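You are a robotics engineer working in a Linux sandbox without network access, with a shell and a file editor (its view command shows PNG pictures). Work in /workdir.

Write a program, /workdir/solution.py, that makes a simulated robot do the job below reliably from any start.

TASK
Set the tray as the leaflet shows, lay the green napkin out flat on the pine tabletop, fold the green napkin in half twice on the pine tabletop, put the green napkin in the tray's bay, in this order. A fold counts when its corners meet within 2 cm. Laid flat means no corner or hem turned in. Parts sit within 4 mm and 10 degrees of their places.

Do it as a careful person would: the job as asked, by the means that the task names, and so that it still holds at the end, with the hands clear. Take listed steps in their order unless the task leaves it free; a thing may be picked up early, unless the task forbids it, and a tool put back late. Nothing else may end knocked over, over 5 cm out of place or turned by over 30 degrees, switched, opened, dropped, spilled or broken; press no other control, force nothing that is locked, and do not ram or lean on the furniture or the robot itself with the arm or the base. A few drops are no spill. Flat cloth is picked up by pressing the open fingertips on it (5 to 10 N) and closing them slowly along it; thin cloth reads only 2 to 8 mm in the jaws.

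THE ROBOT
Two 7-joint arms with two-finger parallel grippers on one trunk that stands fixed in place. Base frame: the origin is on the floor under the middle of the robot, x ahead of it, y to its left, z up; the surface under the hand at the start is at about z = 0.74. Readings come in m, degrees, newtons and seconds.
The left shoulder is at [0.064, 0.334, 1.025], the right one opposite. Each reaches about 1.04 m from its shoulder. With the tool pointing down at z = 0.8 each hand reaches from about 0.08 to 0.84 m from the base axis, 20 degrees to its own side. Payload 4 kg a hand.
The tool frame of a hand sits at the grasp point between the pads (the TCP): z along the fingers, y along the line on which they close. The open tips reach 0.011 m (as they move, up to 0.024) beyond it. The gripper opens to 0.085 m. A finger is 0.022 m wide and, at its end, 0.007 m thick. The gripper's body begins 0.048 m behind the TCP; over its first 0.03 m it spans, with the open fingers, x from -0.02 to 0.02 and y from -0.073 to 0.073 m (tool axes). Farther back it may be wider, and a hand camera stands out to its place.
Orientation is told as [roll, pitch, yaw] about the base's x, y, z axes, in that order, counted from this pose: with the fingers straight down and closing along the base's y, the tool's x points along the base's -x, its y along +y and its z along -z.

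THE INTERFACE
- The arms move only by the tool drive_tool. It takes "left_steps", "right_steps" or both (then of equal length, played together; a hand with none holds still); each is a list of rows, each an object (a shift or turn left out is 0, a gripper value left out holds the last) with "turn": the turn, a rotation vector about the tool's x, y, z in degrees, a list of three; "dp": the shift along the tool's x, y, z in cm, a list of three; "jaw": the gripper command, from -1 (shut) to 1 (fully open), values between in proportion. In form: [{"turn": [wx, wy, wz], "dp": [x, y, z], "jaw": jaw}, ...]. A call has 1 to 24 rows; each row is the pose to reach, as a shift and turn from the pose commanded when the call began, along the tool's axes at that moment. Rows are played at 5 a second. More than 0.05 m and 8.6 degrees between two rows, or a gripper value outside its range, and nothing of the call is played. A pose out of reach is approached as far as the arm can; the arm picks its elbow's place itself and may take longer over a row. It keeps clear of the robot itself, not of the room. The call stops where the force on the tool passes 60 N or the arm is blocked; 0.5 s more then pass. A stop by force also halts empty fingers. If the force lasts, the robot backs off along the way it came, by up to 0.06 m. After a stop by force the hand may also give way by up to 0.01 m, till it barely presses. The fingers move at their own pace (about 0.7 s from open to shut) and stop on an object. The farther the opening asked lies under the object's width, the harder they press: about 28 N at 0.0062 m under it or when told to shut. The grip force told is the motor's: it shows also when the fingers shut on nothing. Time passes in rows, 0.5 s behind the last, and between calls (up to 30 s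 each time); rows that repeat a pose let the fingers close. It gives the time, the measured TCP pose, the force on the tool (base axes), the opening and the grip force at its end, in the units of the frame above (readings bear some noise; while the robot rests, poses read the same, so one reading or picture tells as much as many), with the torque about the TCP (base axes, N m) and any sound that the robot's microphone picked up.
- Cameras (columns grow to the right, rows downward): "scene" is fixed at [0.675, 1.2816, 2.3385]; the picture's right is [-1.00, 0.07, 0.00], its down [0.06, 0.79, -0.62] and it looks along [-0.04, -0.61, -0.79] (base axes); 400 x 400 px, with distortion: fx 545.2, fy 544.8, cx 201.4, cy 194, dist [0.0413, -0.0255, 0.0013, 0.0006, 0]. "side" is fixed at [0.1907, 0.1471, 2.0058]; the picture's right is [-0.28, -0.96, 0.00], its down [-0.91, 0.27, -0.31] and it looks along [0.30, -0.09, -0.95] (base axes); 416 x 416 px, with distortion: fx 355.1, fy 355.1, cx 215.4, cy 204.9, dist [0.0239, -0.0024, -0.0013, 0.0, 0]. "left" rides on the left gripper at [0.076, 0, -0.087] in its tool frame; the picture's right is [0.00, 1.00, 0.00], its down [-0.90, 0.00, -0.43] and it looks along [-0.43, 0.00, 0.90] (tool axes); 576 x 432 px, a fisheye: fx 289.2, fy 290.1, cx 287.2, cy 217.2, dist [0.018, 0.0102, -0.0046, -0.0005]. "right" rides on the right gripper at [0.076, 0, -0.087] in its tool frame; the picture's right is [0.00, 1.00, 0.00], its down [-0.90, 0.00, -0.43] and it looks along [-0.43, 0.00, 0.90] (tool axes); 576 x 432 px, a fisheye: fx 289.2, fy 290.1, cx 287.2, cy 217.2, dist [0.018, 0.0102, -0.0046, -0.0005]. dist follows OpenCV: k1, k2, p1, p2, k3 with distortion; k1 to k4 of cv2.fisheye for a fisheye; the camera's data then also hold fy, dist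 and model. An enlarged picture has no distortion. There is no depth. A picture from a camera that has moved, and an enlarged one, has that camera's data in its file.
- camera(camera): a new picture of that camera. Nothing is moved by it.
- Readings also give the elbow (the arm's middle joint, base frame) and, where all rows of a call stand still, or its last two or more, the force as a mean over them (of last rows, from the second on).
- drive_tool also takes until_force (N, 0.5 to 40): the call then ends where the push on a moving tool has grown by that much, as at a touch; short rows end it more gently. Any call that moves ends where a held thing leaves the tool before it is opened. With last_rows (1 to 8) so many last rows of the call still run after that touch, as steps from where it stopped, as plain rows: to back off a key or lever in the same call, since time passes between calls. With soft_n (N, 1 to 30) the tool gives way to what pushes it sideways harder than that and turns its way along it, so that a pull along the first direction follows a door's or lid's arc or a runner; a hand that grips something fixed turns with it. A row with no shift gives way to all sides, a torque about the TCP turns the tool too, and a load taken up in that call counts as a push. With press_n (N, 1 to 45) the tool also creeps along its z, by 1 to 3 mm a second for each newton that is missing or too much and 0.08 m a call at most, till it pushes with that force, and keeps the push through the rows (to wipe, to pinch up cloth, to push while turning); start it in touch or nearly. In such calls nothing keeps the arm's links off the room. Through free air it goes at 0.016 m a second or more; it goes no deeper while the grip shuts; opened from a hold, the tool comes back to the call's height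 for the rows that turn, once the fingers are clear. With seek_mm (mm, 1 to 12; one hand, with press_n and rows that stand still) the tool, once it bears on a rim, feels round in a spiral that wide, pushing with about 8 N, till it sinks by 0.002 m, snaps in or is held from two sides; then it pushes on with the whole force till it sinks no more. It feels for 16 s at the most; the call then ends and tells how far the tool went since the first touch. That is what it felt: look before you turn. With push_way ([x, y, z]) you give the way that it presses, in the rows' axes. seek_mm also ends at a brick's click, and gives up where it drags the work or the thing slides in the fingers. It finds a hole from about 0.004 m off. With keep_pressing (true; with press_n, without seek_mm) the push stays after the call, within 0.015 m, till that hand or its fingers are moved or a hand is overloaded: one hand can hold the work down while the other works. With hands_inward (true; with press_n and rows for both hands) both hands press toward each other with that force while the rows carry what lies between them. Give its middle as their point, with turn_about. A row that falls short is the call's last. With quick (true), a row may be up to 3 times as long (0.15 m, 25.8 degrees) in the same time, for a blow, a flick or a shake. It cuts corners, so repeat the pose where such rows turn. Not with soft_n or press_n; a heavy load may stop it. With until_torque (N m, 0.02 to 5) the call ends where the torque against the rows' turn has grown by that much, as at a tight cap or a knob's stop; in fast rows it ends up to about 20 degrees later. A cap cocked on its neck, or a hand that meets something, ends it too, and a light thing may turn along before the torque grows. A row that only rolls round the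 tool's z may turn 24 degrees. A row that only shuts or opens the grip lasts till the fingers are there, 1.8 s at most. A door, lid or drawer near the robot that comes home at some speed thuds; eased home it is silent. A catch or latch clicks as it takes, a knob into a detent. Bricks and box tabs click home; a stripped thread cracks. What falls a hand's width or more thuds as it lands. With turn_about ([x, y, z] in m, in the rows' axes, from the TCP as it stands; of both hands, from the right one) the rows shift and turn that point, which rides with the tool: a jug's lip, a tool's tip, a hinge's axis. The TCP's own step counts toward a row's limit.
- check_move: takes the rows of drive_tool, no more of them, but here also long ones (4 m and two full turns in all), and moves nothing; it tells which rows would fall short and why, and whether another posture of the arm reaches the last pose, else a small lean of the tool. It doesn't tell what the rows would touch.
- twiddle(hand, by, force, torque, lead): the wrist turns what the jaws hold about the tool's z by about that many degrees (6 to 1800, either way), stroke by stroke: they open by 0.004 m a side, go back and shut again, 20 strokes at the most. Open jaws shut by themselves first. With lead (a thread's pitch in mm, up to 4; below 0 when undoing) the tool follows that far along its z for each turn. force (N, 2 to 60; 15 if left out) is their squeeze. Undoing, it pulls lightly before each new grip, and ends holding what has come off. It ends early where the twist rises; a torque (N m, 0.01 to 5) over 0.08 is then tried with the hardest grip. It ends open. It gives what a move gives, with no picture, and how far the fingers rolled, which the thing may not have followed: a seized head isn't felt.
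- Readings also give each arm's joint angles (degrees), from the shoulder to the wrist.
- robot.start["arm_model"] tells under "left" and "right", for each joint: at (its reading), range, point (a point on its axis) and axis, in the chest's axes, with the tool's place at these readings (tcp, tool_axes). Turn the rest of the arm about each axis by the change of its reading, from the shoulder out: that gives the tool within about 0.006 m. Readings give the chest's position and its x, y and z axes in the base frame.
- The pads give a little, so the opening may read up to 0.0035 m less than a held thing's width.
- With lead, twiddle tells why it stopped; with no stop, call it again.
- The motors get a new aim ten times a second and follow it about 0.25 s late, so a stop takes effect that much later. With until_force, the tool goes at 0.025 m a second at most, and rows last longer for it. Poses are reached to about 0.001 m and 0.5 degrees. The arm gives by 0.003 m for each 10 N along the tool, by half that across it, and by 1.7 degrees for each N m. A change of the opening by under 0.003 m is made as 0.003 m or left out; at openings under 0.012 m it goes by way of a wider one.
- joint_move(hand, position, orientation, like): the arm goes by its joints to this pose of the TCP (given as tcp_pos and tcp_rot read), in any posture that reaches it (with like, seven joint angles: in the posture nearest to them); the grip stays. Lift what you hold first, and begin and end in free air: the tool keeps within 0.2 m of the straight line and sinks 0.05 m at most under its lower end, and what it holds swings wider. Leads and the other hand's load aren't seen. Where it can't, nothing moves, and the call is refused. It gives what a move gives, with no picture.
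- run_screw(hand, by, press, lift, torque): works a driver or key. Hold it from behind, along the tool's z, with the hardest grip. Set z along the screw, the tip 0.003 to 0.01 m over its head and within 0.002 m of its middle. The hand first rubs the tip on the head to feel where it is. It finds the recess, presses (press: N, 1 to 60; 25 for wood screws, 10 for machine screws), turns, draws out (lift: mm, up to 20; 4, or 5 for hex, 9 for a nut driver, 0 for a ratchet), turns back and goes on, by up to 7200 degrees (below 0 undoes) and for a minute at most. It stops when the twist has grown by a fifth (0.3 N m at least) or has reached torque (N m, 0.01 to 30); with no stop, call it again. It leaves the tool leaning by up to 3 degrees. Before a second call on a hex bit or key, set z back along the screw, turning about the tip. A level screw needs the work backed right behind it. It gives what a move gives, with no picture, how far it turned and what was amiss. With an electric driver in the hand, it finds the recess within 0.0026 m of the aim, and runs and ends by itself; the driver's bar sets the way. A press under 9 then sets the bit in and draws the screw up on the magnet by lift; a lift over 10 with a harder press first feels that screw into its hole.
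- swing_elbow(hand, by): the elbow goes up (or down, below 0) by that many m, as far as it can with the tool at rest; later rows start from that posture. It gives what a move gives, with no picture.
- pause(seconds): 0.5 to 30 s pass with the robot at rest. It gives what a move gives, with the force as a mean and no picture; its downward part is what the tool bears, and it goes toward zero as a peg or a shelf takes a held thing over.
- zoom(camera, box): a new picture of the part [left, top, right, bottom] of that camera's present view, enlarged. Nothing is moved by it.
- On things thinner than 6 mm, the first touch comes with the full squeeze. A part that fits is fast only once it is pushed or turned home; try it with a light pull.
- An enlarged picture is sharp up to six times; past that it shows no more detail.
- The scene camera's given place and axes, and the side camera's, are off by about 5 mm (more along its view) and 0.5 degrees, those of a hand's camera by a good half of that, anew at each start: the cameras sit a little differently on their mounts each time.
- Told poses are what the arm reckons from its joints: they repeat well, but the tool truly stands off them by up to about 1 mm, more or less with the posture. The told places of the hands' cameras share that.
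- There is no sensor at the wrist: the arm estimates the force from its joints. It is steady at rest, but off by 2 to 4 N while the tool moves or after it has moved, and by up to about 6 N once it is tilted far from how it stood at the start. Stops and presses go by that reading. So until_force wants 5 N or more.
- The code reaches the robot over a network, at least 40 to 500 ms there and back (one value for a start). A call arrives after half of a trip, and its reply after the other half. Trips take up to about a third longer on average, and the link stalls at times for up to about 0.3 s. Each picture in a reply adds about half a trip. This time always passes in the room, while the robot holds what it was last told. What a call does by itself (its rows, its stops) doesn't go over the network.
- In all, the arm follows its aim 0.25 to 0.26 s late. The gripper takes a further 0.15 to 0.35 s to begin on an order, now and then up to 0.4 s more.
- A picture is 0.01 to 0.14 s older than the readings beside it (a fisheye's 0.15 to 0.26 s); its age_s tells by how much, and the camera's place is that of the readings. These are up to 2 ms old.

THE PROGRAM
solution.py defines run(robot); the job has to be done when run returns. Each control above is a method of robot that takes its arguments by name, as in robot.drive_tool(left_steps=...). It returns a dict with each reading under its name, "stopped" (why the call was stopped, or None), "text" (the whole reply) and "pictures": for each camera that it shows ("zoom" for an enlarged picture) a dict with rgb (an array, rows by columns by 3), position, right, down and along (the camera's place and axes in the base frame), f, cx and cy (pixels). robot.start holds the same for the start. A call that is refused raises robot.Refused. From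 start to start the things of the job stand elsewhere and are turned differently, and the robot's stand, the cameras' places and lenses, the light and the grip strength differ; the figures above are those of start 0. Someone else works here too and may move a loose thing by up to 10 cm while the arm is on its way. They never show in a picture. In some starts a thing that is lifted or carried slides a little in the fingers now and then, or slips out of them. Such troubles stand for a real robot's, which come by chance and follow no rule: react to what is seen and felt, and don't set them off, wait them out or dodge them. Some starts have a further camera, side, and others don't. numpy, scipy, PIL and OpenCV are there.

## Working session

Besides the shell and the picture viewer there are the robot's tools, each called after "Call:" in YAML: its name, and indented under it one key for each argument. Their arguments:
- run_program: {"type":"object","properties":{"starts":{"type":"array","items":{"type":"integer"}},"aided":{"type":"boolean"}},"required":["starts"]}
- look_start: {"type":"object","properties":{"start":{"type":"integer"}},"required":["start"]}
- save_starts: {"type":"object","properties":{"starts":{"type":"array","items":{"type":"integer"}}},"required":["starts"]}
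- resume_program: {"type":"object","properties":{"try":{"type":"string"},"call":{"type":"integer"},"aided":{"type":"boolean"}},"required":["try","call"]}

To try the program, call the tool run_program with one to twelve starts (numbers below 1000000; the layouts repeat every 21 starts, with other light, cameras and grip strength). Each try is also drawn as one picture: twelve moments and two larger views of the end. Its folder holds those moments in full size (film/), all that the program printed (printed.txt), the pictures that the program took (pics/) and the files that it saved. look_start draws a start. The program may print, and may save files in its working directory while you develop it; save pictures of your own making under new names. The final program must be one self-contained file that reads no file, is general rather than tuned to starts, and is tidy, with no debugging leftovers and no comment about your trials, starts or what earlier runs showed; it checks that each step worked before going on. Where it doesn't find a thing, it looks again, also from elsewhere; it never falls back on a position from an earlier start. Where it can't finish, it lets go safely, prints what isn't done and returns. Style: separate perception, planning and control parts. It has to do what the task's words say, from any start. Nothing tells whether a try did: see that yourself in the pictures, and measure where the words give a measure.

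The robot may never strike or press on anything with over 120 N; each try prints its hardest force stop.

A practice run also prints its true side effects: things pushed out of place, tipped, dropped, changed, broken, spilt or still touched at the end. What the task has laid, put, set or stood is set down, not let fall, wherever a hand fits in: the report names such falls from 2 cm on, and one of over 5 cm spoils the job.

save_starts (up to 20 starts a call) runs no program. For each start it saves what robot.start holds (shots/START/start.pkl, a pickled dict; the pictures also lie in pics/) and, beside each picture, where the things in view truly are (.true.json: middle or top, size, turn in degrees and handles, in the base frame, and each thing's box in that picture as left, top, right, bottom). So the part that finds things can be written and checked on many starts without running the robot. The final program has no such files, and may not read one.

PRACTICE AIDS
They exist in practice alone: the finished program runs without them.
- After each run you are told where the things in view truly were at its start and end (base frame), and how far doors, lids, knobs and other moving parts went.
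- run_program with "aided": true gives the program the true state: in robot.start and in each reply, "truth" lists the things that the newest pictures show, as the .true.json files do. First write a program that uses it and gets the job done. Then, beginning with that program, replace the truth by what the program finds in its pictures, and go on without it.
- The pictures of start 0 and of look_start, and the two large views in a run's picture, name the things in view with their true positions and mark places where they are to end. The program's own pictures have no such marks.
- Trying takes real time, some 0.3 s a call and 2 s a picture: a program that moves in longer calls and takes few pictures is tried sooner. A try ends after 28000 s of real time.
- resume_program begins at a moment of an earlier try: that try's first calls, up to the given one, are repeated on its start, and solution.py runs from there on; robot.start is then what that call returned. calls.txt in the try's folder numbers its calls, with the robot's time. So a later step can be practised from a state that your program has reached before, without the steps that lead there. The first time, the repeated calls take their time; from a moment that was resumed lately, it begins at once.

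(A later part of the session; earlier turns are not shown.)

Call:
run_program:
  starts: [300,301,303,304,306,308]
  aided: true

```text
start 300: the program ran to its end; ended at 453 s after 223 calls; force stops 0; side effects: none; picture: runs/036_start300/film.png
truly, at the start (base frame, m): copper cup middle [0.66, -0.411, 0.76], turned -131.0 degrees; copper cup middle [0.553, -0.497, 0.76], turned 47.0 degrees; salt shaker middle [0.793, -0.544, 0.769], turned 108.0 degrees; pepper shaker middle [0.464, -0.417, 0.769], turned -148.0 degrees; mini white pumpkin middle [0.59, -0.368, 0.76], turned -173.0 degrees; mini orange pumpkin middle [0.424, -0.343, 0.761], turned -82.0 degrees; thanks card middle [0.772, -0.424, 0.776], turned -93.0 degrees; votive candle middle [0.665, -0.321, 0.774], turned 179.0 degrees; votive candle middle [0.652, -0.487, 0.774], turned 19.0 degrees; green napkin middle [0.556, 0.203, 0.74], its own corners [[0.462, 0.442, 0.741], [0.347, 0.117, 0.703], [0.645, -0.026, 0.741], [0.782, 0.299, 0.741]], 100% lying open; pine tabletop top [0.69, 0.0, 0.74], turned -90.0 degrees; tray's bay top [0.534, -0.17, 0.748], turned -90.0 degrees; guest tray middle [0.595, -0.17, 0.753], turned -90.0 degrees; tray leaflet middle [0.899, -0.05, 0.873], turned -90.0 degrees
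truly, at the end (base frame, m): copper cup middle [0.722, -0.472, 0.763], turned -173.0 degrees; copper cup middle [0.689, -0.222, 0.786], turned -76.0 degrees; salt shaker middle [0.523, -0.393, 0.756], turned -144.0 degrees; pepper shaker middle [0.622, -0.494, 0.756], turned 167.0 degrees; mini white pumpkin middle [0.613, -0.323, 0.758], turned 87.0 degrees; mini orange pumpkin middle [0.426, -0.382, 0.758], turned 73.0 degrees; thanks card middle [0.488, -0.131, 0.749], turned 2.0 degrees; votive candle middle [0.734, -0.16, 0.784], turned 168.0 degrees; votive candle middle [0.576, -0.215, 0.766], turned 14.0 degrees; green napkin middle [0.556, 0.203, 0.74], its own corners [[0.462, 0.442, 0.741], [0.347, 0.117, 0.703], [0.645, -0.026, 0.741], [0.782, 0.299, 0.741]], 100% lying open; pine tabletop top [0.69, 0.0, 0.74], turned -90.0 degrees; tray's bay top [0.534, -0.17, 0.748], turned -90.0 degrees; card block middle [0.771, -0.425, 0.748], turned -93.0 degrees; guest tray middle [0.595, -0.17, 0.753], turned -90.0 degrees

start 301: the program ran to its end; ended at 430 s after 240 calls; force stops 0; side effects: gt white on the floor; picture: runs/036_start301/film.png
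truly, at the start (base frame, m): copper cup middle [0.383, -0.336, 0.76], turned -115.0 degrees; copper cup middle [0.587, -0.254, 0.76], turned 168.0 degrees; salt shaker middle [0.515, -0.292, 0.769], turned 90.0 degrees; pepper shaker middle [0.453, -0.352, 0.769], turned -86.0 degrees; mini white pumpkin middle [0.367, -0.241, 0.76], turned 33.0 degrees; mini orange pumpkin middle [0.459, -0.267, 0.761], turned -92.0 degrees; thanks card middle [0.703, -0.28, 0.776], turned -91.0 degrees; votive candle middle [0.804, -0.21, 0.774], turned 124.0 degrees; votive candle middle [0.613, -0.352, 0.774], turned 24.0 degrees; green napkin middle [0.524, 0.246, 0.74], its own corners [[0.307, 0.384, 0.741], [0.387, 0.04, 0.748], [0.73, 0.112, 0.741], [0.651, 0.456, 0.741]], 100% lying open; pine tabletop top [0.64, 0.1, 0.74], turned -90.0 degrees; tray's bay top [0.484, -0.07, 0.748], turned -90.0 degrees; guest tray middle [0.545, -0.07, 0.753], turned -90.0 degrees; card block middle [0.703, -0.28, 0.748], turned -91.0 degrees; tray leaflet middle [0.849, 0.05, 0.873], turned -90.0 degrees
truly, at the end (base frame, m): copper cup middle [0.489, -0.039, 0.771], turned -164.0 degrees; copper cup middle [0.617, -0.335, 0.76], turned 99.0 degrees; salt shaker middle [0.797, -0.279, 0.756], turned 37.0 degrees; pepper shaker middle [0.621, -0.137, 0.781], turned -169.0 degrees; mini white pumpkin middle [0.19, -0.222, 0.018], turned -53.0 degrees; mini orange pumpkin middle [0.426, -0.3, 0.758], turned -91.0 degrees; thanks card middle [0.666, -0.065, 0.767], turned -147.0 degrees; votive candle middle [0.449, -0.107, 0.766], turned 115.0 degrees; votive candle middle [0.682, -0.363, 0.758], turned 23.0 degrees; green napkin middle [0.524, 0.246, 0.74], its own corners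 [[0.307, 0.384, 0.741], [0.387, 0.04, 0.748], [0.73, 0.112, 0.741], [0.651, 0.456, 0.741]], 100% lying open; pine tabletop top [0.64, 0.1, 0.74], turned -90.0 degrees; tray's bay top [0.484, -0.07, 0.748], turned -90.0 degrees; card block middle [0.702, -0.28, 0.748], turned -91.0 degrees; guest tray middle [0.545, -0.07, 0.753], turned -90.0 degrees; tray leaflet middle [0.849, 0.05, 0.873], turned -90.0 degrees

start 303: the program ran to its end; ended at 439 s after 221 calls; force stops 0; side effects: none; picture: runs/036_start303/film.png
truly, at the start (base frame, m): copper cup middle [0.536, -0.496, 0.76], turned -11.0 degrees; copper cup middle [0.706, -0.47, 0.76], turned -20.0 degrees; salt shaker middle [0.561, -0.399, 0.769], turned -147.0 degrees; pepper shaker middle [0.397, -0.317, 0.769], turned 172.0 degrees; mini white pumpkin middle [0.475, -0.363, 0.76], turned 77.0 degrees; mini orange pumpkin middle [0.459, -0.294, 0.761], turned -85.0 degrees; thanks card middle [0.72, -0.319, 0.776], turned -116.0 degrees; votive candle middle [0.447, -0.439, 0.774], turned -134.0 degrees; votive candle middle [0.53, -0.296, 0.774], turned 135.0 degrees; green napkin middle [0.527, 0.244, 0.74], its own corners [[0.425, 0.48, 0.741], [0.301, 0.151, 0.734], [0.623, 0.018, 0.741], [0.75, 0.348, 0.741]], 100% lying open; pine tabletop top [0.64, 0.05, 0.74], turned -90.0 degrees; tray's bay top [0.484, -0.12, 0.748], turned -90.0 degrees; guest tray middle [0.545, -0.12, 0.753], turned -90.0 degrees; card block middle [0.72, -0.319, 0.748], turned -116.0 degrees
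truly, at the end (base frame, m): copper cup middle [0.773, -0.341, 0.763], turned -150.0 degrees; copper cup middle [0.646, -0.462, 0.76], turned -88.0 degrees; salt shaker middle [0.67, -0.101, 0.782], turned -7.0 degrees; pepper shaker middle [0.542, -0.18, 0.764], turned 4.0 degrees; mini white pumpkin middle [0.5, -0.326, 0.758], turned -162.0 degrees; mini orange pumpkin middle [0.45, -0.327, 0.758], turned 52.0 degrees; thanks card middle [0.536, -0.076, 0.749], turned -156.0 degrees; votive candle middle [0.762, -0.413, 0.758], turned -170.0 degrees; votive candle middle [0.584, -0.339, 0.758], turned -4.0 degrees; green napkin middle [0.527, 0.244, 0.74], its own corners [[0.425, 0.48, 0.741], [0.301, 0.151, 0.734], [0.623, 0.018, 0.741], [0.75, 0.348, 0.741]], 100% lying open; pine tabletop top [0.64, 0.05, 0.74], turned -90.0 degrees; tray's bay top [0.484, -0.12, 0.748], turned -90.0 degrees; card block middle [0.721, -0.319, 0.748], turned -116.0 degrees; guest tray middle [0.545, -0.12, 0.753], turned -90.0 degrees; tray leaflet middle [0.841, 0.002, 0.873], turned -90.0 degrees

start 304: the program ran to its end; ended at 421 s after 250 calls; force stops 0; side effects: none; picture: runs/036_start304/film.png
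truly, at the start (base frame, m): copper cup middle [0.397, -0.332, 0.76], turned 167.0 degrees; copper cup middle [0.792, -0.293, 0.76], turned 160.0 degrees; salt shaker middle [0.331, -0.376, 0.769], turned 50.0 degrees; pepper shaker middle [0.354, -0.221, 0.769], turned -115.0 degrees; mini white pumpkin middle [0.669, -0.36, 0.76], turned -26.0 degrees; mini orange pumpkin middle [0.487, -0.212, 0.761], turned -82.0 degrees; thanks card middle [0.692, -0.256, 0.776], turned -82.0 degrees; votive candle middle [0.567, -0.215, 0.774], turned -94.0 degrees; votive candle middle [0.424, -0.267, 0.774], turned -180.0 degrees; green napkin middle [0.455, 0.392, 0.74], its own corners [[0.33, 0.617, 0.741], [0.246, 0.276, 0.719], [0.573, 0.177, 0.741], [0.667, 0.518, 0.741]], 100% lying open; pine tabletop top [0.59, 0.15, 0.74], turned -90.0 degrees; tray's bay top [0.434, -0.02, 0.748], turned -90.0 degrees; card block middle [0.692, -0.256, 0.748], turned -82.0 degrees; guest tray middle [0.495, -0.02, 0.753], turned -90.0 degrees; tray leaflet middle [0.793, 0.101, 0.873], turned -91.0 degrees
truly, at the end (base frame, m): copper cup middle [0.61, -0.041, 0.789], turned 28.0 degrees; copper cup middle [0.348, 0.013, 0.768], turned 150.0 degrees; salt shaker middle [0.457, -0.014, 0.764], turned 46.0 degrees; pepper shaker middle [0.579, 0.049, 0.781], turned 20.0 degrees; mini white pumpkin middle [0.639, -0.308, 0.757], turned 79.0 degrees; mini orange pumpkin middle [0.469, -0.245, 0.758], turned -111.0 degrees; thanks card middle [0.655, -0.251, 0.751], turned -81.0 degrees; votive candle middle [0.556, -0.211, 0.758], turned -174.0 degrees; votive candle middle [0.681, 0.085, 0.783], turned -86.0 degrees; green napkin middle [0.455, 0.392, 0.74], its own corners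 [[0.33, 0.617, 0.741], [0.246, 0.276, 0.719], [0.573, 0.177, 0.741], [0.667, 0.518, 0.741]], 100% lying open; pine tabletop top [0.59, 0.15, 0.74], turned -90.0 degrees; tray's bay top [0.434, -0.02, 0.748], turned -90.0 degrees; guest tray middle [0.495, -0.02, 0.753], turned -90.0 degrees

start 306: the program ran to its end; ended at 512 s after 248 calls; force stops 0; side effects: none; picture: runs/036_start306/film.png
truly, at the start (base frame, m): copper cup middle [0.52, -0.454, 0.76], turned -143.0 degrees; copper cup middle [0.72, -0.371, 0.76], turned -10.0 degrees; salt shaker middle [0.535, -0.534, 0.769], turned 126.0 degrees; pepper shaker middle [0.333, -0.546, 0.769], turned -28.0 degrees; mini white pumpkin middle [0.335, -0.467, 0.76], turned 98.0 degrees; mini orange pumpkin middle [0.428, -0.431, 0.761], turned -106.0 degrees; thanks card middle [0.657, -0.466, 0.776], turned -91.0 degrees; votive candle middle [0.443, -0.577, 0.774], turned 81.0 degrees; votive candle middle [0.351, -0.399, 0.774], turned 75.0 degrees; green napkin middle [0.473, 0.18, 0.74], its own corners [[0.313, 0.381, 0.741], [0.277, 0.029, 0.741], [0.625, -0.012, 0.741], [0.661, 0.339, 0.741]], 100% lying open; pine tabletop top [0.59, -0.05, 0.74], turned -90.0 degrees; tray's bay top [0.434, -0.22, 0.748], turned -90.0 degrees; card block middle [0.657, -0.466, 0.748], turned -91.0 degrees; guest tray middle [0.495, -0.22, 0.753], turned -90.0 degrees
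truly, at the end (base frame, m): copper cup middle [0.565, -0.466, 0.763], turned 153.0 degrees; copper cup middle [0.716, -0.359, 0.76], turned -10.0 degrees; salt shaker middle [0.62, -0.158, 0.78], turned -152.0 degrees; pepper shaker middle [0.745, -0.452, 0.756], turned -150.0 degrees; mini white pumpkin middle [0.384, -0.426, 0.757], turned 154.0 degrees; mini orange pumpkin middle [0.418, -0.494, 0.756], turned 84.0 degrees; thanks card middle [0.578, -0.284, 0.767], turned -177.0 degrees; votive candle middle [0.641, -0.255, 0.784], turned 35.0 degrees; votive candle middle [0.658, -0.541, 0.758], turned -2.0 degrees; green napkin middle [0.473, 0.18, 0.74], its own corners [[0.313, 0.381, 0.741], [0.277, 0.029, 0.741], [0.625, -0.012, 0.741], [0.661, 0.339, 0.741]], 100% lying open; pine tabletop top [0.59, -0.05, 0.74], turned -90.0 degrees; tray's bay top [0.434, -0.22, 0.748], turned -90.0 degrees; card block middle [0.656, -0.466, 0.748], turned -91.0 degrees; guest tray middle [0.495, -0.22, 0.753], turned -90.0 degrees; tray leaflet middle [0.799, -0.1, 0.873], turned -90.0 degrees

start 308: the program ran to its end; ended at 415 s after 213 calls; force stops 0; side effects: none; picture: runs/036_start308/film.png
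truly, at the start (base frame, m): copper cup middle [0.823, -0.339, 0.76], turned 17.0 degrees; copper cup middle [0.668, -0.323, 0.76], turned -154.0 degrees; salt shaker middle [0.458, -0.374, 0.769], turned 165.0 degrees; pepper shaker middle [0.538, -0.406, 0.769], turned 18.0 degrees; mini white pumpkin middle [0.583, -0.314, 0.76], turned -145.0 degrees; mini orange pumpkin middle [0.517, -0.301, 0.761], turned -81.0 degrees; thanks card middle [0.749, -0.302, 0.776], turned -96.0 degrees; votive candle middle [0.462, -0.507, 0.774], turned 23.0 degrees; votive candle middle [0.672, -0.415, 0.774], turned 179.0 degrees; green napkin middle [0.616, 0.219, 0.74], its own corners [[0.488, 0.442, 0.741], [0.399, 0.1, 0.741], [0.737, 0.006, 0.741], [0.826, 0.347, 0.741]], 100% lying open; pine tabletop top [0.69, 0.05, 0.74], turned -90.0 degrees; tray's bay top [0.534, -0.12, 0.748], turned -90.0 degrees; card block middle [0.749, -0.302, 0.748], turned -96.0 degrees; guest tray middle [0.595, -0.12, 0.753], turned -90.0 degrees; tray leaflet middle [0.893, -0.025, 0.873], turned -91.0 degrees
truly, at the end (base frame, m): copper cup middle [0.54, -0.42, 0.76], turned 131.0 degrees; copper cup middle [0.733, -0.047, 0.782], turned -134.0 degrees; salt shaker middle [0.535, -0.125, 0.764], turned -154.0 degrees; pepper shaker middle [0.795, -0.432, 0.756], turned 15.0 degrees; mini white pumpkin middle [0.594, -0.321, 0.76], turned -138.0 degrees; mini orange pumpkin middle [0.517, -0.302, 0.761], turned -70.0 degrees; thanks card middle [0.72, -0.131, 0.767], turned -173.0 degrees; votive candle middle [0.703, -0.35, 0.758], turned 38.0 degrees; votive candle middle [0.587, -0.449, 0.758], turned -28.0 degrees; green napkin middle [0.616, 0.219, 0.74], its own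 corners [[0.488, 0.442, 0.741], [0.399, 0.1, 0.741], [0.737, 0.006, 0.741], [0.826, 0.347, 0.741]], 100% lying open; pine tabletop top [0.69, 0.05, 0.74], turned -90.0 degrees; tray's bay top [0.534, -0.12, 0.748], turned -90.0 degrees; card block middle [0.749, -0.302, 0.748], turned -96.0 degrees; guest tray middle [0.595, -0.12, 0.753], turned -90.0 degrees
```

```bash
cd /workdir; ls; ls src dev; wc -l src/*; cat dev/build.sh
```

```text
dev
pics
runs
shots
solution.py
src
start0
dev:
a.png
b.png
b2.py
base.py
build.sh
c2.py
c3.py
cl.py
cloth.py
dbg.py
ed.py
errs.py
lib.py
m.py
mock.py
mont.py
notray.py
pumps.pk
recs.py
show.py
sum.sh
t1.py
t10.py
t11.py
t12.py
t13.py
t14.py
t15.py
t16.py
t17.py
t18.py
t19.py
t2.py
t20.py
t21.py
t22.py
t23.py
t24.py
t25.py
t26.py
t27.py
t28.py
t29.py
t3.py
t30.py
t31.py
t32.py
t33.py
t4.py
t5.py
t6.py
t7.py
t8.py
t9.py
topple.py
truth.py
v.py
x1.py

src:
p0_head.py
p1_camera.py
p2_tray.py
p3_parts.py
p4_napkin.py
q1_poses.py
q2_grasps.py
q3_folds.py
r1_arms.py
r2_bench.py
r3_tray.py
r4_napkin.py
r9_run.py
  182 src/p0_head.py
  169 src/p1_camera.py
   79 src/p2_tray.py
  151 src/p3_parts.py
   79 src/p4_napkin.py
  113 src/q1_poses.py
  187 src/q2_grasps.py
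  108 src/q3_folds.py
  114 src/r1_arms.py
  139 src/r2_bench.py
  190 src/r3_tray.py
  216 src/r4_napkin.py
   28 src/r9_run.py
 1755 total
#!/bin/bash
# build.sh [dev files to append]; no args = final program
cd /workdir; cat src/p*.py src/q*.py src/r*.py "$@" > solution.py; python -m pyflakes solution.py 2>/dev/null; python -c "import ast;ast.parse(open('solution.py').read())"; wc -l solution.py
```

```bash
cd /workdir; cat src/p0_head.py src/p1_camera.py src/p2_tray.py
```

```text
"""Sets the guest tray as its leaflet shows, folds the napkin twice and lays it in the tray's bay.

Lengths are in metres and angles in degrees, in the robot's base frame.
"""
from collections import Counter
from contextlib import suppress
from dataclasses import dataclass, replace
from itertools import product

import cv2
import numpy as np
from scipy import ndimage, optimize
from scipy.spatial.transform import Rotation as Rot

# ======================================================================================================
# The robot and the things of the job
# ======================================================================================================

HANDS = ('left', 'right')
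SHOULDER = {'left': np.array([0.064, 0.334, 1.025]), 'right': np.array([0.064, -0.334, 1.025])}
UPPER_ARM, FOREARM, HAND_LENGTH, ELBOW_ROOM = 0.4208, 0.3143, 0.3095, 0.075
FULL_GAP = 0.085
CARRY_RISE, HEADROOM = 0.07, 0.024
CAMERA_SEAT = np.array([0.076, 0.0, -0.087])
CAMERA_AXES = np.array([[0, 1, 0], [-0.9026, 0, -0.4304], [-0.4304, 0, 0.9026]]).T
UP = np.array([0.0, 0.0, 1.0])

TABLE_Z, WALL_GAP = 0.740, 0.04
TRAY_TOP, SEAT_Z = TABLE_Z + 0.026, TABLE_Z + 0.016
TRAY_HALF = np.array([0.180, 0.115])
BAY_CENTRE, BAY_HALF, BAY_Z = np.array([-0.0625, 0.0]), np.array([0.1113, 0.108]), TABLE_Z + 0.008
WELLS = [(0.138, 0.074, 0.0245), (0.138, -0.074, 0.0245), (0.0795, 0.027, 0.0215), (0.0795, -0.027, 0.0215),
         (0.0795, 0.081, 0.0175), (0.0795, -0.081, 0.0175)]
SLOT, SLOT_HALF = (0.142, 0.0), (0.0015, 0.030)
CARD_BLOCK_HALF, CARD_BLOCK_TOP, CARD_FOOT = (0.0175, 0.045), TABLE_Z + 0.016, TABLE_Z + 0.006
LEAFLET_HALF, LEAFLET_HEIGHT = np.array([0.097, 0.210]), 0.265
CHECK_SIDE, NAPKIN_Z = 0.016, TABLE_Z + 0.001
OPEN, HALVED, QUARTERED = np.array([0.350, 0.350]), np.array([0.350, 0.175]), np.array([0.175, 0.175])
PINE_TINT, WALNUT_TINT, PAPER_TINT = np.array([0.18, 0.31]), np.array([0.12, -0.05]), np.array([-0.12, -0.20])
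CREAM_TINT, GREENNESS = np.array([-0.10, -0.10]), np.float32([-1.0, 0.5])


@dataclass(frozen=True)
class Kind:
    """A kind of part. grip is the height at which the pads take it; profile gives the radii and heights of what
    shows the tint; grooves are the bearings of a pumpkin's grooves as it stands in the leaflet."""
    name: str
    radius: float
    height: float
    grip: float
    tint: tuple
    profile: tuple = ()
    grooves: tuple = ()


PUMPKIN_PROFILE = ((0.009, 0.0), (0.015, 0.005), (0.0185, 0.011), (0.0193, 0.018), (0.0186, 0.024), (0.016, 0.030), (0.010, 0.034))
CAP_PROFILE = ((0.0135, 0.047), (0.0135, 0.052), (0.011, 0.056), (0.006, 0.058))
CUP = Kind('copper cup', 0.023, 0.040, 0.029, (0.30, 0.15), ((0.0231, 0.0), (0.0232, 0.041)))
CANDLE = Kind('votive candle', 0.018, 0.063, 0.056, (-0.07, -0.06), ((0.018, 0.0), (0.018, 0.063)))
CARD = Kind('thanks card', 0.029, 0.060, 0.050, (-0.08, -0.10))
WHITE_PUMPKIN = Kind('mini white pumpkin', 0.0195, 0.033, 0.024, (-0.08, -0.09), PUMPKIN_PROFILE,
                     (25, 54, 90, 120, 166, 201, 239, 266, 305, 340))
ORANGE_PUMPKIN = Kind('mini orange pumpkin', 0.0195, 0.034, 0.024, (0.35, 0.35), PUMPKIN_PROFILE,
                      (18, 58, 90, 124, 155, 202, 238, 273, 301, 340))
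SALT = Kind('salt shaker', 0.016, 0.058, 0.038, (0.03, 0.35), CAP_PROFILE)
PEPPER = Kind('pepper shaker', 0.016, 0.058, 0.038, (0.03, 0.35), CAP_PROFILE)


@dataclass(frozen=True, eq=False)
class Part:
    """A part with the middle of its foot at a point; unturned axes are as the leaflet shows it."""
    kind: Kind
    foot: np.ndarray
    axes: np.ndarray
    support: float = 1.0

    @property
    def yaw(self):
        return bearing(self.axes[:, 0])

    def points(self, local):
        return self.foot + local @ self.axes.T


@dataclass(frozen=True)
class Frame:
    """A place and a turn on the table."""
    x: float
    y: float
    yaw: float

    def point(self, local, z):
        local = np.asarray(local, float)
        return (np.array([self.x, self.y, 0]) + local[..., :1] * unit(self.yaw) + local[..., 1:2] * unit(self.yaw + 90)
                + np.asarray(z)[..., None] * UP)

    def local(self, points):
        offset = np.asarray(points)[..., :2] - [self.x, self.y]
        return np.stack([offset @ unit(self.yaw)[:2], offset @ unit(self.yaw + 90)[:2]], -1)


@dataclass(frozen=True)
class Place:
    """Where in the tray a part belongs, with the heights of the floor and of the rim of its seat."""
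    kind: Kind
    spot: tuple
    floor: float = SEAT_Z
    rim: float = TRAY_TOP

    def part(self, tray, yaw=0.0):
        return Part(self.kind, tray.point(self.spot[:2], self.floor), yaw_axes(tray.yaw + yaw))


LEAFLET_STEPS = (Place(CUP, WELLS[0]), Place(CUP, WELLS[1]),
                 *(Place(CANDLE, well, SEAT_Z + 0.004, SEAT_Z + CUP.height) for well in WELLS[:2]), Place(CARD, SLOT),
                 Place(WHITE_PUMPKIN, WELLS[2]), Place(ORANGE_PUMPKIN, WELLS[3]), Place(SALT, WELLS[4]), Place(PEPPER, WELLS[5]))


class Trouble(Exception):
    """A step did not work."""


def unit(angle):
    angle = np.radians(angle)
    return np.stack([np.cos(angle), np.sin(angle), 0 * angle], -1)


def bearing(vector):
    return np.degrees(np.arctan2(vector[..., 1], vector[..., 0]))


def wrap(angle, period=360):
    return (angle + period / 2) % period - period / 2


def norm(vector):
    return np.linalg.norm(vector, axis=-1)


def direction(vector):
    return vector / norm(vector)[..., None]


def yaw_axes(yaw):
    return Rot.from_euler('z', yaw, degrees=True).as_matrix()


def argmax(array):
    return np.unravel_index(np.argmax(array), array.shape)


def grid(xs, ys, cell):
    return np.stack(np.meshgrid(np.arange(*xs, cell), np.arange(*ys, cell), indexing='ij'), -1)


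def ring(radius, z, count=48):
    return unit(np.linspace(0, 360, count, endpoint=False)) * radius + z * UP


def box(half, levels):
    return np.array([(x * half[0], y * half[1], z) for z in levels for x, y in ((1, 1), (-1, 1), (-1, -1), (1, -1))])


def square(centre, half, height=0.0):
    return centre + box((half, half), [0, height])


def tip_length(gap):
    """How far the fingertips reach beyond the TCP at an opening."""
    return np.interp(gap, [0, 0.02, 0.035, 0.05, 0.07, FULL_GAP], [0.0245, 0.024, 0.0228, 0.0207, 0.016, 0.011])


def hand_pieces(gap):
    """Convex pieces that make up the fingers and the palm at an opening, as points in the hand's own axes."""
    def section(back, side):
        thick = np.interp(back, [0, 0.015, 0.0375, 0.051, 0.085], [0.007, 0.009, 0.016, 0.032, 0.067 - gap / 2])
        wide = np.interp(back, [0.025, 0.035, 0.055], [0.011, 0.014, 0.020])
        inner = np.interp(back, [0.045, 0.07], [gap / 2, 0.005])
        return [(x, side * y, tip_length(gap) - back) for x in (-wide, 0, wide) for y in np.linspace(inner, gap / 2 + thick, 3)]

    fingers = [np.array(section(back, side) + section(back + 0.0085, side)) for back in np.r_[0:0.08:0.0085] for side in (-1, 1)]
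    return fingers + [ring(0.038, -0.075, 12), np.vstack([box((0.02, y), [-0.048, -0.075]) for y in (0.01, 0.03)])]


# ======================================================================================================
# Perception
# ======================================================================================================
# Things are told from the table by their tint, the logarithms of red over green and of green over blue,
# which neither the wood's grain nor shadows change much. Tints are counted from the table's own.

@dataclass
class Camera:
    """What has been learnt of a hand camera: its seat's error (shift, turn) and the table's tint in it."""
    mount: np.ndarray
    table_tint: np.ndarray = None


class Picture:
    """One picture of a hand camera, placed by the hand's own reading."""

    def __init__(self, data, camera, tcp, gap):
        self.camera = camera
        self.height, self.width = data['rgb'].shape[:2]
        self.focal = np.array([data['f'], data.get('fy', data['f'])])
        self.centre = np.array([data['cx'], data['cy']])
        self.lens = np.array(data['dist']) if data.get('model') == 'fisheye' else None
        self.told_axes = Rot.from_matrix(np.c_[data['right'], data['down'], data['along']])
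        self.told_position = tcp + self.told_axes.apply(CAMERA_SEAT @ CAMERA_AXES)
        self.clear = self._clear_of_hand(gap)
        logs = np.log(cv2.GaussianBlur(np.asarray(data['rgb'], np.float32), (0, 0), 0.8) + 6)
        red = logs[..., 0]
        self.glare = np.clip((red - max(red.max() - 0.12, np.median(red) + 0.12)) / 0.08, 0, 1)
        self.shade = logs.mean(-1)
        self.tint = logs[..., :2] - logs[..., 1:]
        if camera.table_tint is None:
            camera.table_tint = self._table_tint()
        self.tint -= camera.table_tint

    @property
    def position(self):
        return self.told_position + self.told_axes.apply(self.camera.mount[:3])

    @property
    def axes(self):
        return (self.told_axes * Rot.from_rotvec(self.camera.mount[3:])).as_matrix()

    def project(self, points):
        local = (np.asarray(points, float) - self.position) @ self.axes
        flat, depth = local[..., :2], local[..., 2:]
        if self.lens is None:
            return np.clip(flat / np.maximum(depth, 1e-4), -9, 9) * self.focal + self.centre
        radius = norm(flat)[..., None] + 1e-12
        angle = np.minimum(np.arctan2(radius, depth), 1.5)
        return flat / radius * angle * np.polyval(np.r_[self.lens[3::-1], 1], angle ** 2) * self.focal + self.centre

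    def sample(self, image, points, border=cv2.BORDER_REPLICATE):
        """Values of an image of this picture's size at points in space."""
        pixels = self.project(points).astype(np.float32)
        grid = pixels.reshape(-1, pixels.shape[-2], 2)
        values = cv2.remap(image, grid[..., 0], grid[..., 1], cv2.INTER_LINEAR, borderMode=border)
        return values.reshape(pixels.shape[:-1] + image.shape[2:])

    def sees(self, points):
        return self.sample(self.clear, points, cv2.BORDER_CONSTANT) > 0.99

    def tinged(self, tint):
        """How far each pixel lies from the table's tint (0) toward another (1)."""
        return self.tint @ np.float32(tint / np.dot(tint, tint))

    def likeness(self, tint):
        """From 0 to 1, how much each pixel looks like a tint."""
        return np.clip(self.tinged(tint) - abs(self.tinged([-tint[1], tint[0]])), 0, 1)

    def _clear_of_hand(self, gap):
        clear = np.ones((self.height, self.width), np.float32)
        if self.lens is not None:
            rows, columns = np.indices(clear.shape)
            clear[np.hypot(columns - self.centre[0], rows - self.centre[1]) > 1.07 * self.focal[0]] = 0
        for piece in hand_pieces(gap):
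            pixels = self.project(self.told_position + self.told_axes.apply((piece - CAMERA_SEAT) @ CAMERA_AXES))
            cv2.fillConvexPoly(clear, cv2.convexHull(pixels.astype(np.int32)), 0)
        return clear

    def _table_tint(self):
        below = Frame(*self.position[:2], 0).point(grid((-0.25, 0.25), (-0.35, 0.35), 0.004), TABLE_Z)
        tints, shades = (self.sample(image, below)[self.sees(below)] for image in (self.tint, self.shade))
        tints, tint = tints[shades > np.percentile(shades, 40)], PINE_TINT
        for spread in (0.14, 0.09, 0.06, 0.04, 0.03):
            tint = np.median(np.vstack([tints[norm(tints - tint) < spread], tint]), axis=0)
        return tint


@dataclass(frozen=True, eq=False)
class Contour:
    """Points on an edge, with the way across it in which an image falls by about 1."""
    picture: Picture
    image: np.ndarray
    points: np.ndarray
    across: np.ndarray

    def trace(self, reach):
        """How far across the edge truly lies at each point, how much the image falls there, and whether it is in view."""
        pixel = np.median(norm(self.points - self.picture.position)) / self.picture.focal[0]
        blur = max(reach / 7, pixel)
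        steps = np.linspace(-1, 1, 49) * (reach + 2 * blur)
        along = np.cross(self.across, direction(self.points - self.picture.position))
        lines = self.points[:, None] + self.across[:, None] * steps[:, None]
        profile = sum(self.picture.sample(self.image, lines + side * blur * along[:, None]) for side in (-1.5, 0, 1.5)) / 3
        sigma = blur / (steps[1] - steps[0])
        fall = -3 * sigma * ndimage.gaussian_filter1d(profile, sigma, order=1, mode='nearest')
        peaks = (fall[:, 1:-1] >= fall[:, :-2]) & (fall[:, 1:-1] > fall[:, 2:])
        best = 1 + np.argmax(peaks * fall[:, 1:-1] * np.exp(-(steps[1:-1] / reach) ** 2), axis=1)
        before, peak, after = (fall[np.arange(len(best)), best + k] for k in (-1, 0, 1))
        fine = np.clip((after - before) / np.maximum(2 * (2 * peak - before - after), 1e-9), -1, 1)
        offset = steps[best] + fine * (steps[1] - steps[0])
        seen = self.picture.sees(self.points[:, None] + self.across[:, None] * np.r_[-3, 3][:, None] * pixel).all(1)
        return offset, np.where(abs(offset) < reach, peak, 0), seen


def contour_round(picture, image, corners, spacing, falls_outward=True):
    """The contour along a convex polygon in space."""
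    sides = np.roll(corners, -1, axis=0) - corners
    normals = np.cross(sides, direction(corners + sides / 2 - picture.position))
    ends = np.cumsum(norm(normals))
    stations = np.arange(spacing / 2, ends[-1], spacing)
    side = np.searchsorted(ends, stations)
    points = corners[side] + sides[side] * (1 - (ends[side] - stations) / norm(normals[side]))[:, None]
    across = direction(normals[side])
    outward = np.sum(across * (points - corners.mean(0))) > 0
    return Contour(picture, image, points, across if outward == falls_outward else -across)


def silhouette(picture, image, points, spacing):
    """The contour round a convex body."""
    local = (points - picture.position) @ picture.axes
    hull = cv2.convexHull(np.float32(local[:, :2] / np.maximum(local[:, 2:], 0.01)), returnPoints=False)
    return contour_round(picture, image, points[hull[:, 0]], spacing)


def fit_body(contours_of, origin, axes, freedom, reaches, camera=None, tolerance=0.0008):
    """Shifts and turns a body until its contours lie on the edges in the pictures.

    freedom tells how far it may be off along and about its own axes. With a camera, that camera's seat is
    corrected too. Returns the body's place and the share of its contours that found an edge.
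    """
    freedom = np.r_[freedom[:3], np.radians(freedom[3:]), [0.0015] * 3, [0.002] * 3] * np.repeat([1, camera is not None], 6)
    free = freedom > 0
    drift = np.r_[np.zeros(6), camera.mount if camera else np.zeros(6)]
    support = 0.0
    for reach in reaches:
        rows, traces = [], []
        for contour in contours_of(origin, axes):
            picture, points, across = contour.picture, contour.points, contour.across
            traces.append(contour.trace(reach))
            rows.append(np.c_[across @ axes, np.cross(points - origin, across) @ axes, -across @ picture.axes,
                              np.cross(across, points - picture.position) @ picture.axes])
        offsets, falls, seen = (np.concatenate(column) for column in zip(*traces))
        if seen.sum() < 12:
            return origin, axes, 0.0
        slopes, offsets, falls = np.vstack(rows)[seen][:, free], offsets[seen], falls[seen]
        step = np.zeros(12)
        for scale in np.geomspace(reach, max(reach / 5, 0.0003), 6):
            weights = np.clip(falls * 2, 0, 1) / (1 + ((offsets - slopes @ step[free]) / scale) ** 2) ** 2 / 0.001 ** 2
            step[free] = np.linalg.solve(slopes.T * weights @ slopes + np.diag(freedom[free] ** -2),
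                                         slopes.T * weights @ offsets - drift[free] / freedom[free] ** 2)
        drift += step
        origin, axes = origin + axes @ step[:3], axes @ Rot.from_rotvec(step[3:6]).as_matrix()
        if camera:
            camera.mount = drift[6:].copy()
        support = np.mean((falls > 0.25) & (abs(offsets - slopes @ step[free]) < tolerance))
    return origin, axes, support


def tray_contours(picture, origin, axes):
    height = TRAY_TOP - TABLE_Z
    rims = [ring(radius, height) + [x, y, 0] for x, y, radius in WELLS]
    rims += [box(SLOT_HALF, [height]) + [*SLOT, 0], box(BAY_HALF, [height]) + [*BAY_CENTRE, 0]]
    outline = silhouette(picture, picture.tint[..., 0] / 0.12, origin + box(TRAY_HALF, [0, height]) @ axes.T, 0.004)
    shade = picture.shade / 0.2
    return [outline] + [contour_round(picture, shade, origin + rim @ axes.T, 0.003, False) for rim in rims]


def fit_tray(pictures, tray, reach, camera=None, movable=True):
    """The tray's place near a guess, and how well the pictures bear it out."""
    origin, axes, support = fit_body(
        lambda *place: [contour for picture in pictures for contour in tray_contours(picture, *place)],
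        tray.point((0, 0), TABLE_Z), yaw_axes(tray.yaw), np.array([0.02, 0.02, 0, 0, 0, 5]) * movable,
        np.r_[np.geomspace(reach, 0.002, 5), 0.0015, 0.0015], camera)
    return Frame(*origin[:2], bearing(axes[:, 0])), support


def calibrate(pictures, tray, movable=True):
    """Corrects the seat of the camera that took the pictures, so that all of them show the tray in one place.
    Returns that place, and how well the last picture bears it out."""
    camera, wells = pictures[0].camera, (0.115, 0)
    seen = [fit_tray([picture], tray, 0.02)[0].point(wells, 0) - tray.point(wells, 0) for picture in pictures]
    slopes = np.vstack([np.c_[np.eye(2) * movable, -picture.axes[:2]] for picture in pictures] + [np.diag([0.01, 0.01, 0.3, 0.3, 0.3])])
    shift = np.linalg.lstsq(slopes, np.r_[np.array(seen)[:, :2].ravel(), np.zeros(5)], rcond=None)[0]
    camera.mount[:3] += shift[2:]
    tray = fit_tray(pictures, replace(tray, x=tray.x + shift[0], y=tray.y + shift[1]), 0.008, camera, movable)[0]
    return tray, fit_tray(pictures[-1:], tray, 0.002, movable=False)[1]


def find_tray(picture):
    """The tray anywhere in a picture, or None."""
    cell, best, most = 0.004, None, 0.4
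    inner = np.round(2 * TRAY_HALF / cell).astype(int)
    walnut = np.clip(picture.tinged(WALNUT_TINT), 0, 1)
    for yaw in np.r_[-40:41:4]:
        cells = Frame(*picture.position[:2], yaw).point(grid((-0.5, 0.5), (-0.6, 0.6), cell), TRAY_TOP)
        votes = (2 * picture.sample(walnut, cells) - 1) * picture.sees(cells)
        inside, around = (ndimage.uniform_filter(votes, size, mode='constant') * size.prod() for size in (inner, inner + 8))
        score = (2 * inside - around) / inner.prod()
        if score.max() > most:
            best, most = Frame(*cells[argmax(score)][:2], yaw), score.max()
    return best and fit_tray([picture], best, 0.015)[0]


def find_leaflet(picture, tray):
    """The near right corner of the leaflet's stand behind the tray, or None."""
    cells = tray.point(grid((0.185, 0.42), (-0.30, 0.30), 0.002), TABLE_Z)
    paper = ndimage.binary_opening((picture.sample(picture.tinged(PAPER_TINT), cells) > 0.4) & picture.sees(cells), np.ones((4, 4)))
    patches, count = ndimage.label(paper)
    sizes = np.bincount(patches.ravel())[1:]
    if not count or sizes.max() < 1500:
        return None
    corner = np.percentile(tray.local(cells[patches == sizes.argmax() + 1]), 0.3, axis=0) - 0.002
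    return Frame(*tray.point(corner, 0)[:2], tray.yaw)


def table_edge(pictures, origin, outward, half):
    """How far the tabletop reaches from a point on it toward a bearing; or None. That is to the first line at which
    the pine ends in all pictures that show it, for lines on the floor show in different places."""
    cell = 0.001
    cells = Frame(*origin[:2], outward).point(grid((0, 0.55), (-half, half), cell)[:, ::4], TABLE_Z)
    shares, views, sharpness = [], 0, 0
    for picture in pictures:
        colours = np.dstack([picture.sample(picture.tint, cells), picture.sample(picture.shade, cells) / 3])
        change = norm(ndimage.gaussian_filter(colours, (2, 3, 0), order=(1, 0, 0))) * 5
        pine = ndimage.uniform_filter1d(np.float32(norm(colours[..., :2]) < 0.12), 9, axis=0)
        seen = ndimage.minimum_filter1d(picture.sees(cells), 25, axis=0)
        ends = ndimage.maximum_filter1d((change > 0.03) * np.roll(pine, 7, axis=0), 5, axis=0)
        in_view = seen.mean(1) > 0.3
        shares.append(np.where(in_view, (ends * seen).sum(1) / (seen.sum(1) + 1), 1))
        views, sharpness = views + in_view, sharpness + (np.minimum(change, 0.5) * seen).sum(1)
    share = np.min(shares, axis=0) * (views > 1)
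    if share.max() <= 0.56:
        return None
    first = np.argmax(share > max(0.56, 0.72 * share.max()))
    return (first + np.argmax(sharpness[first:first + 14])) * cell
```

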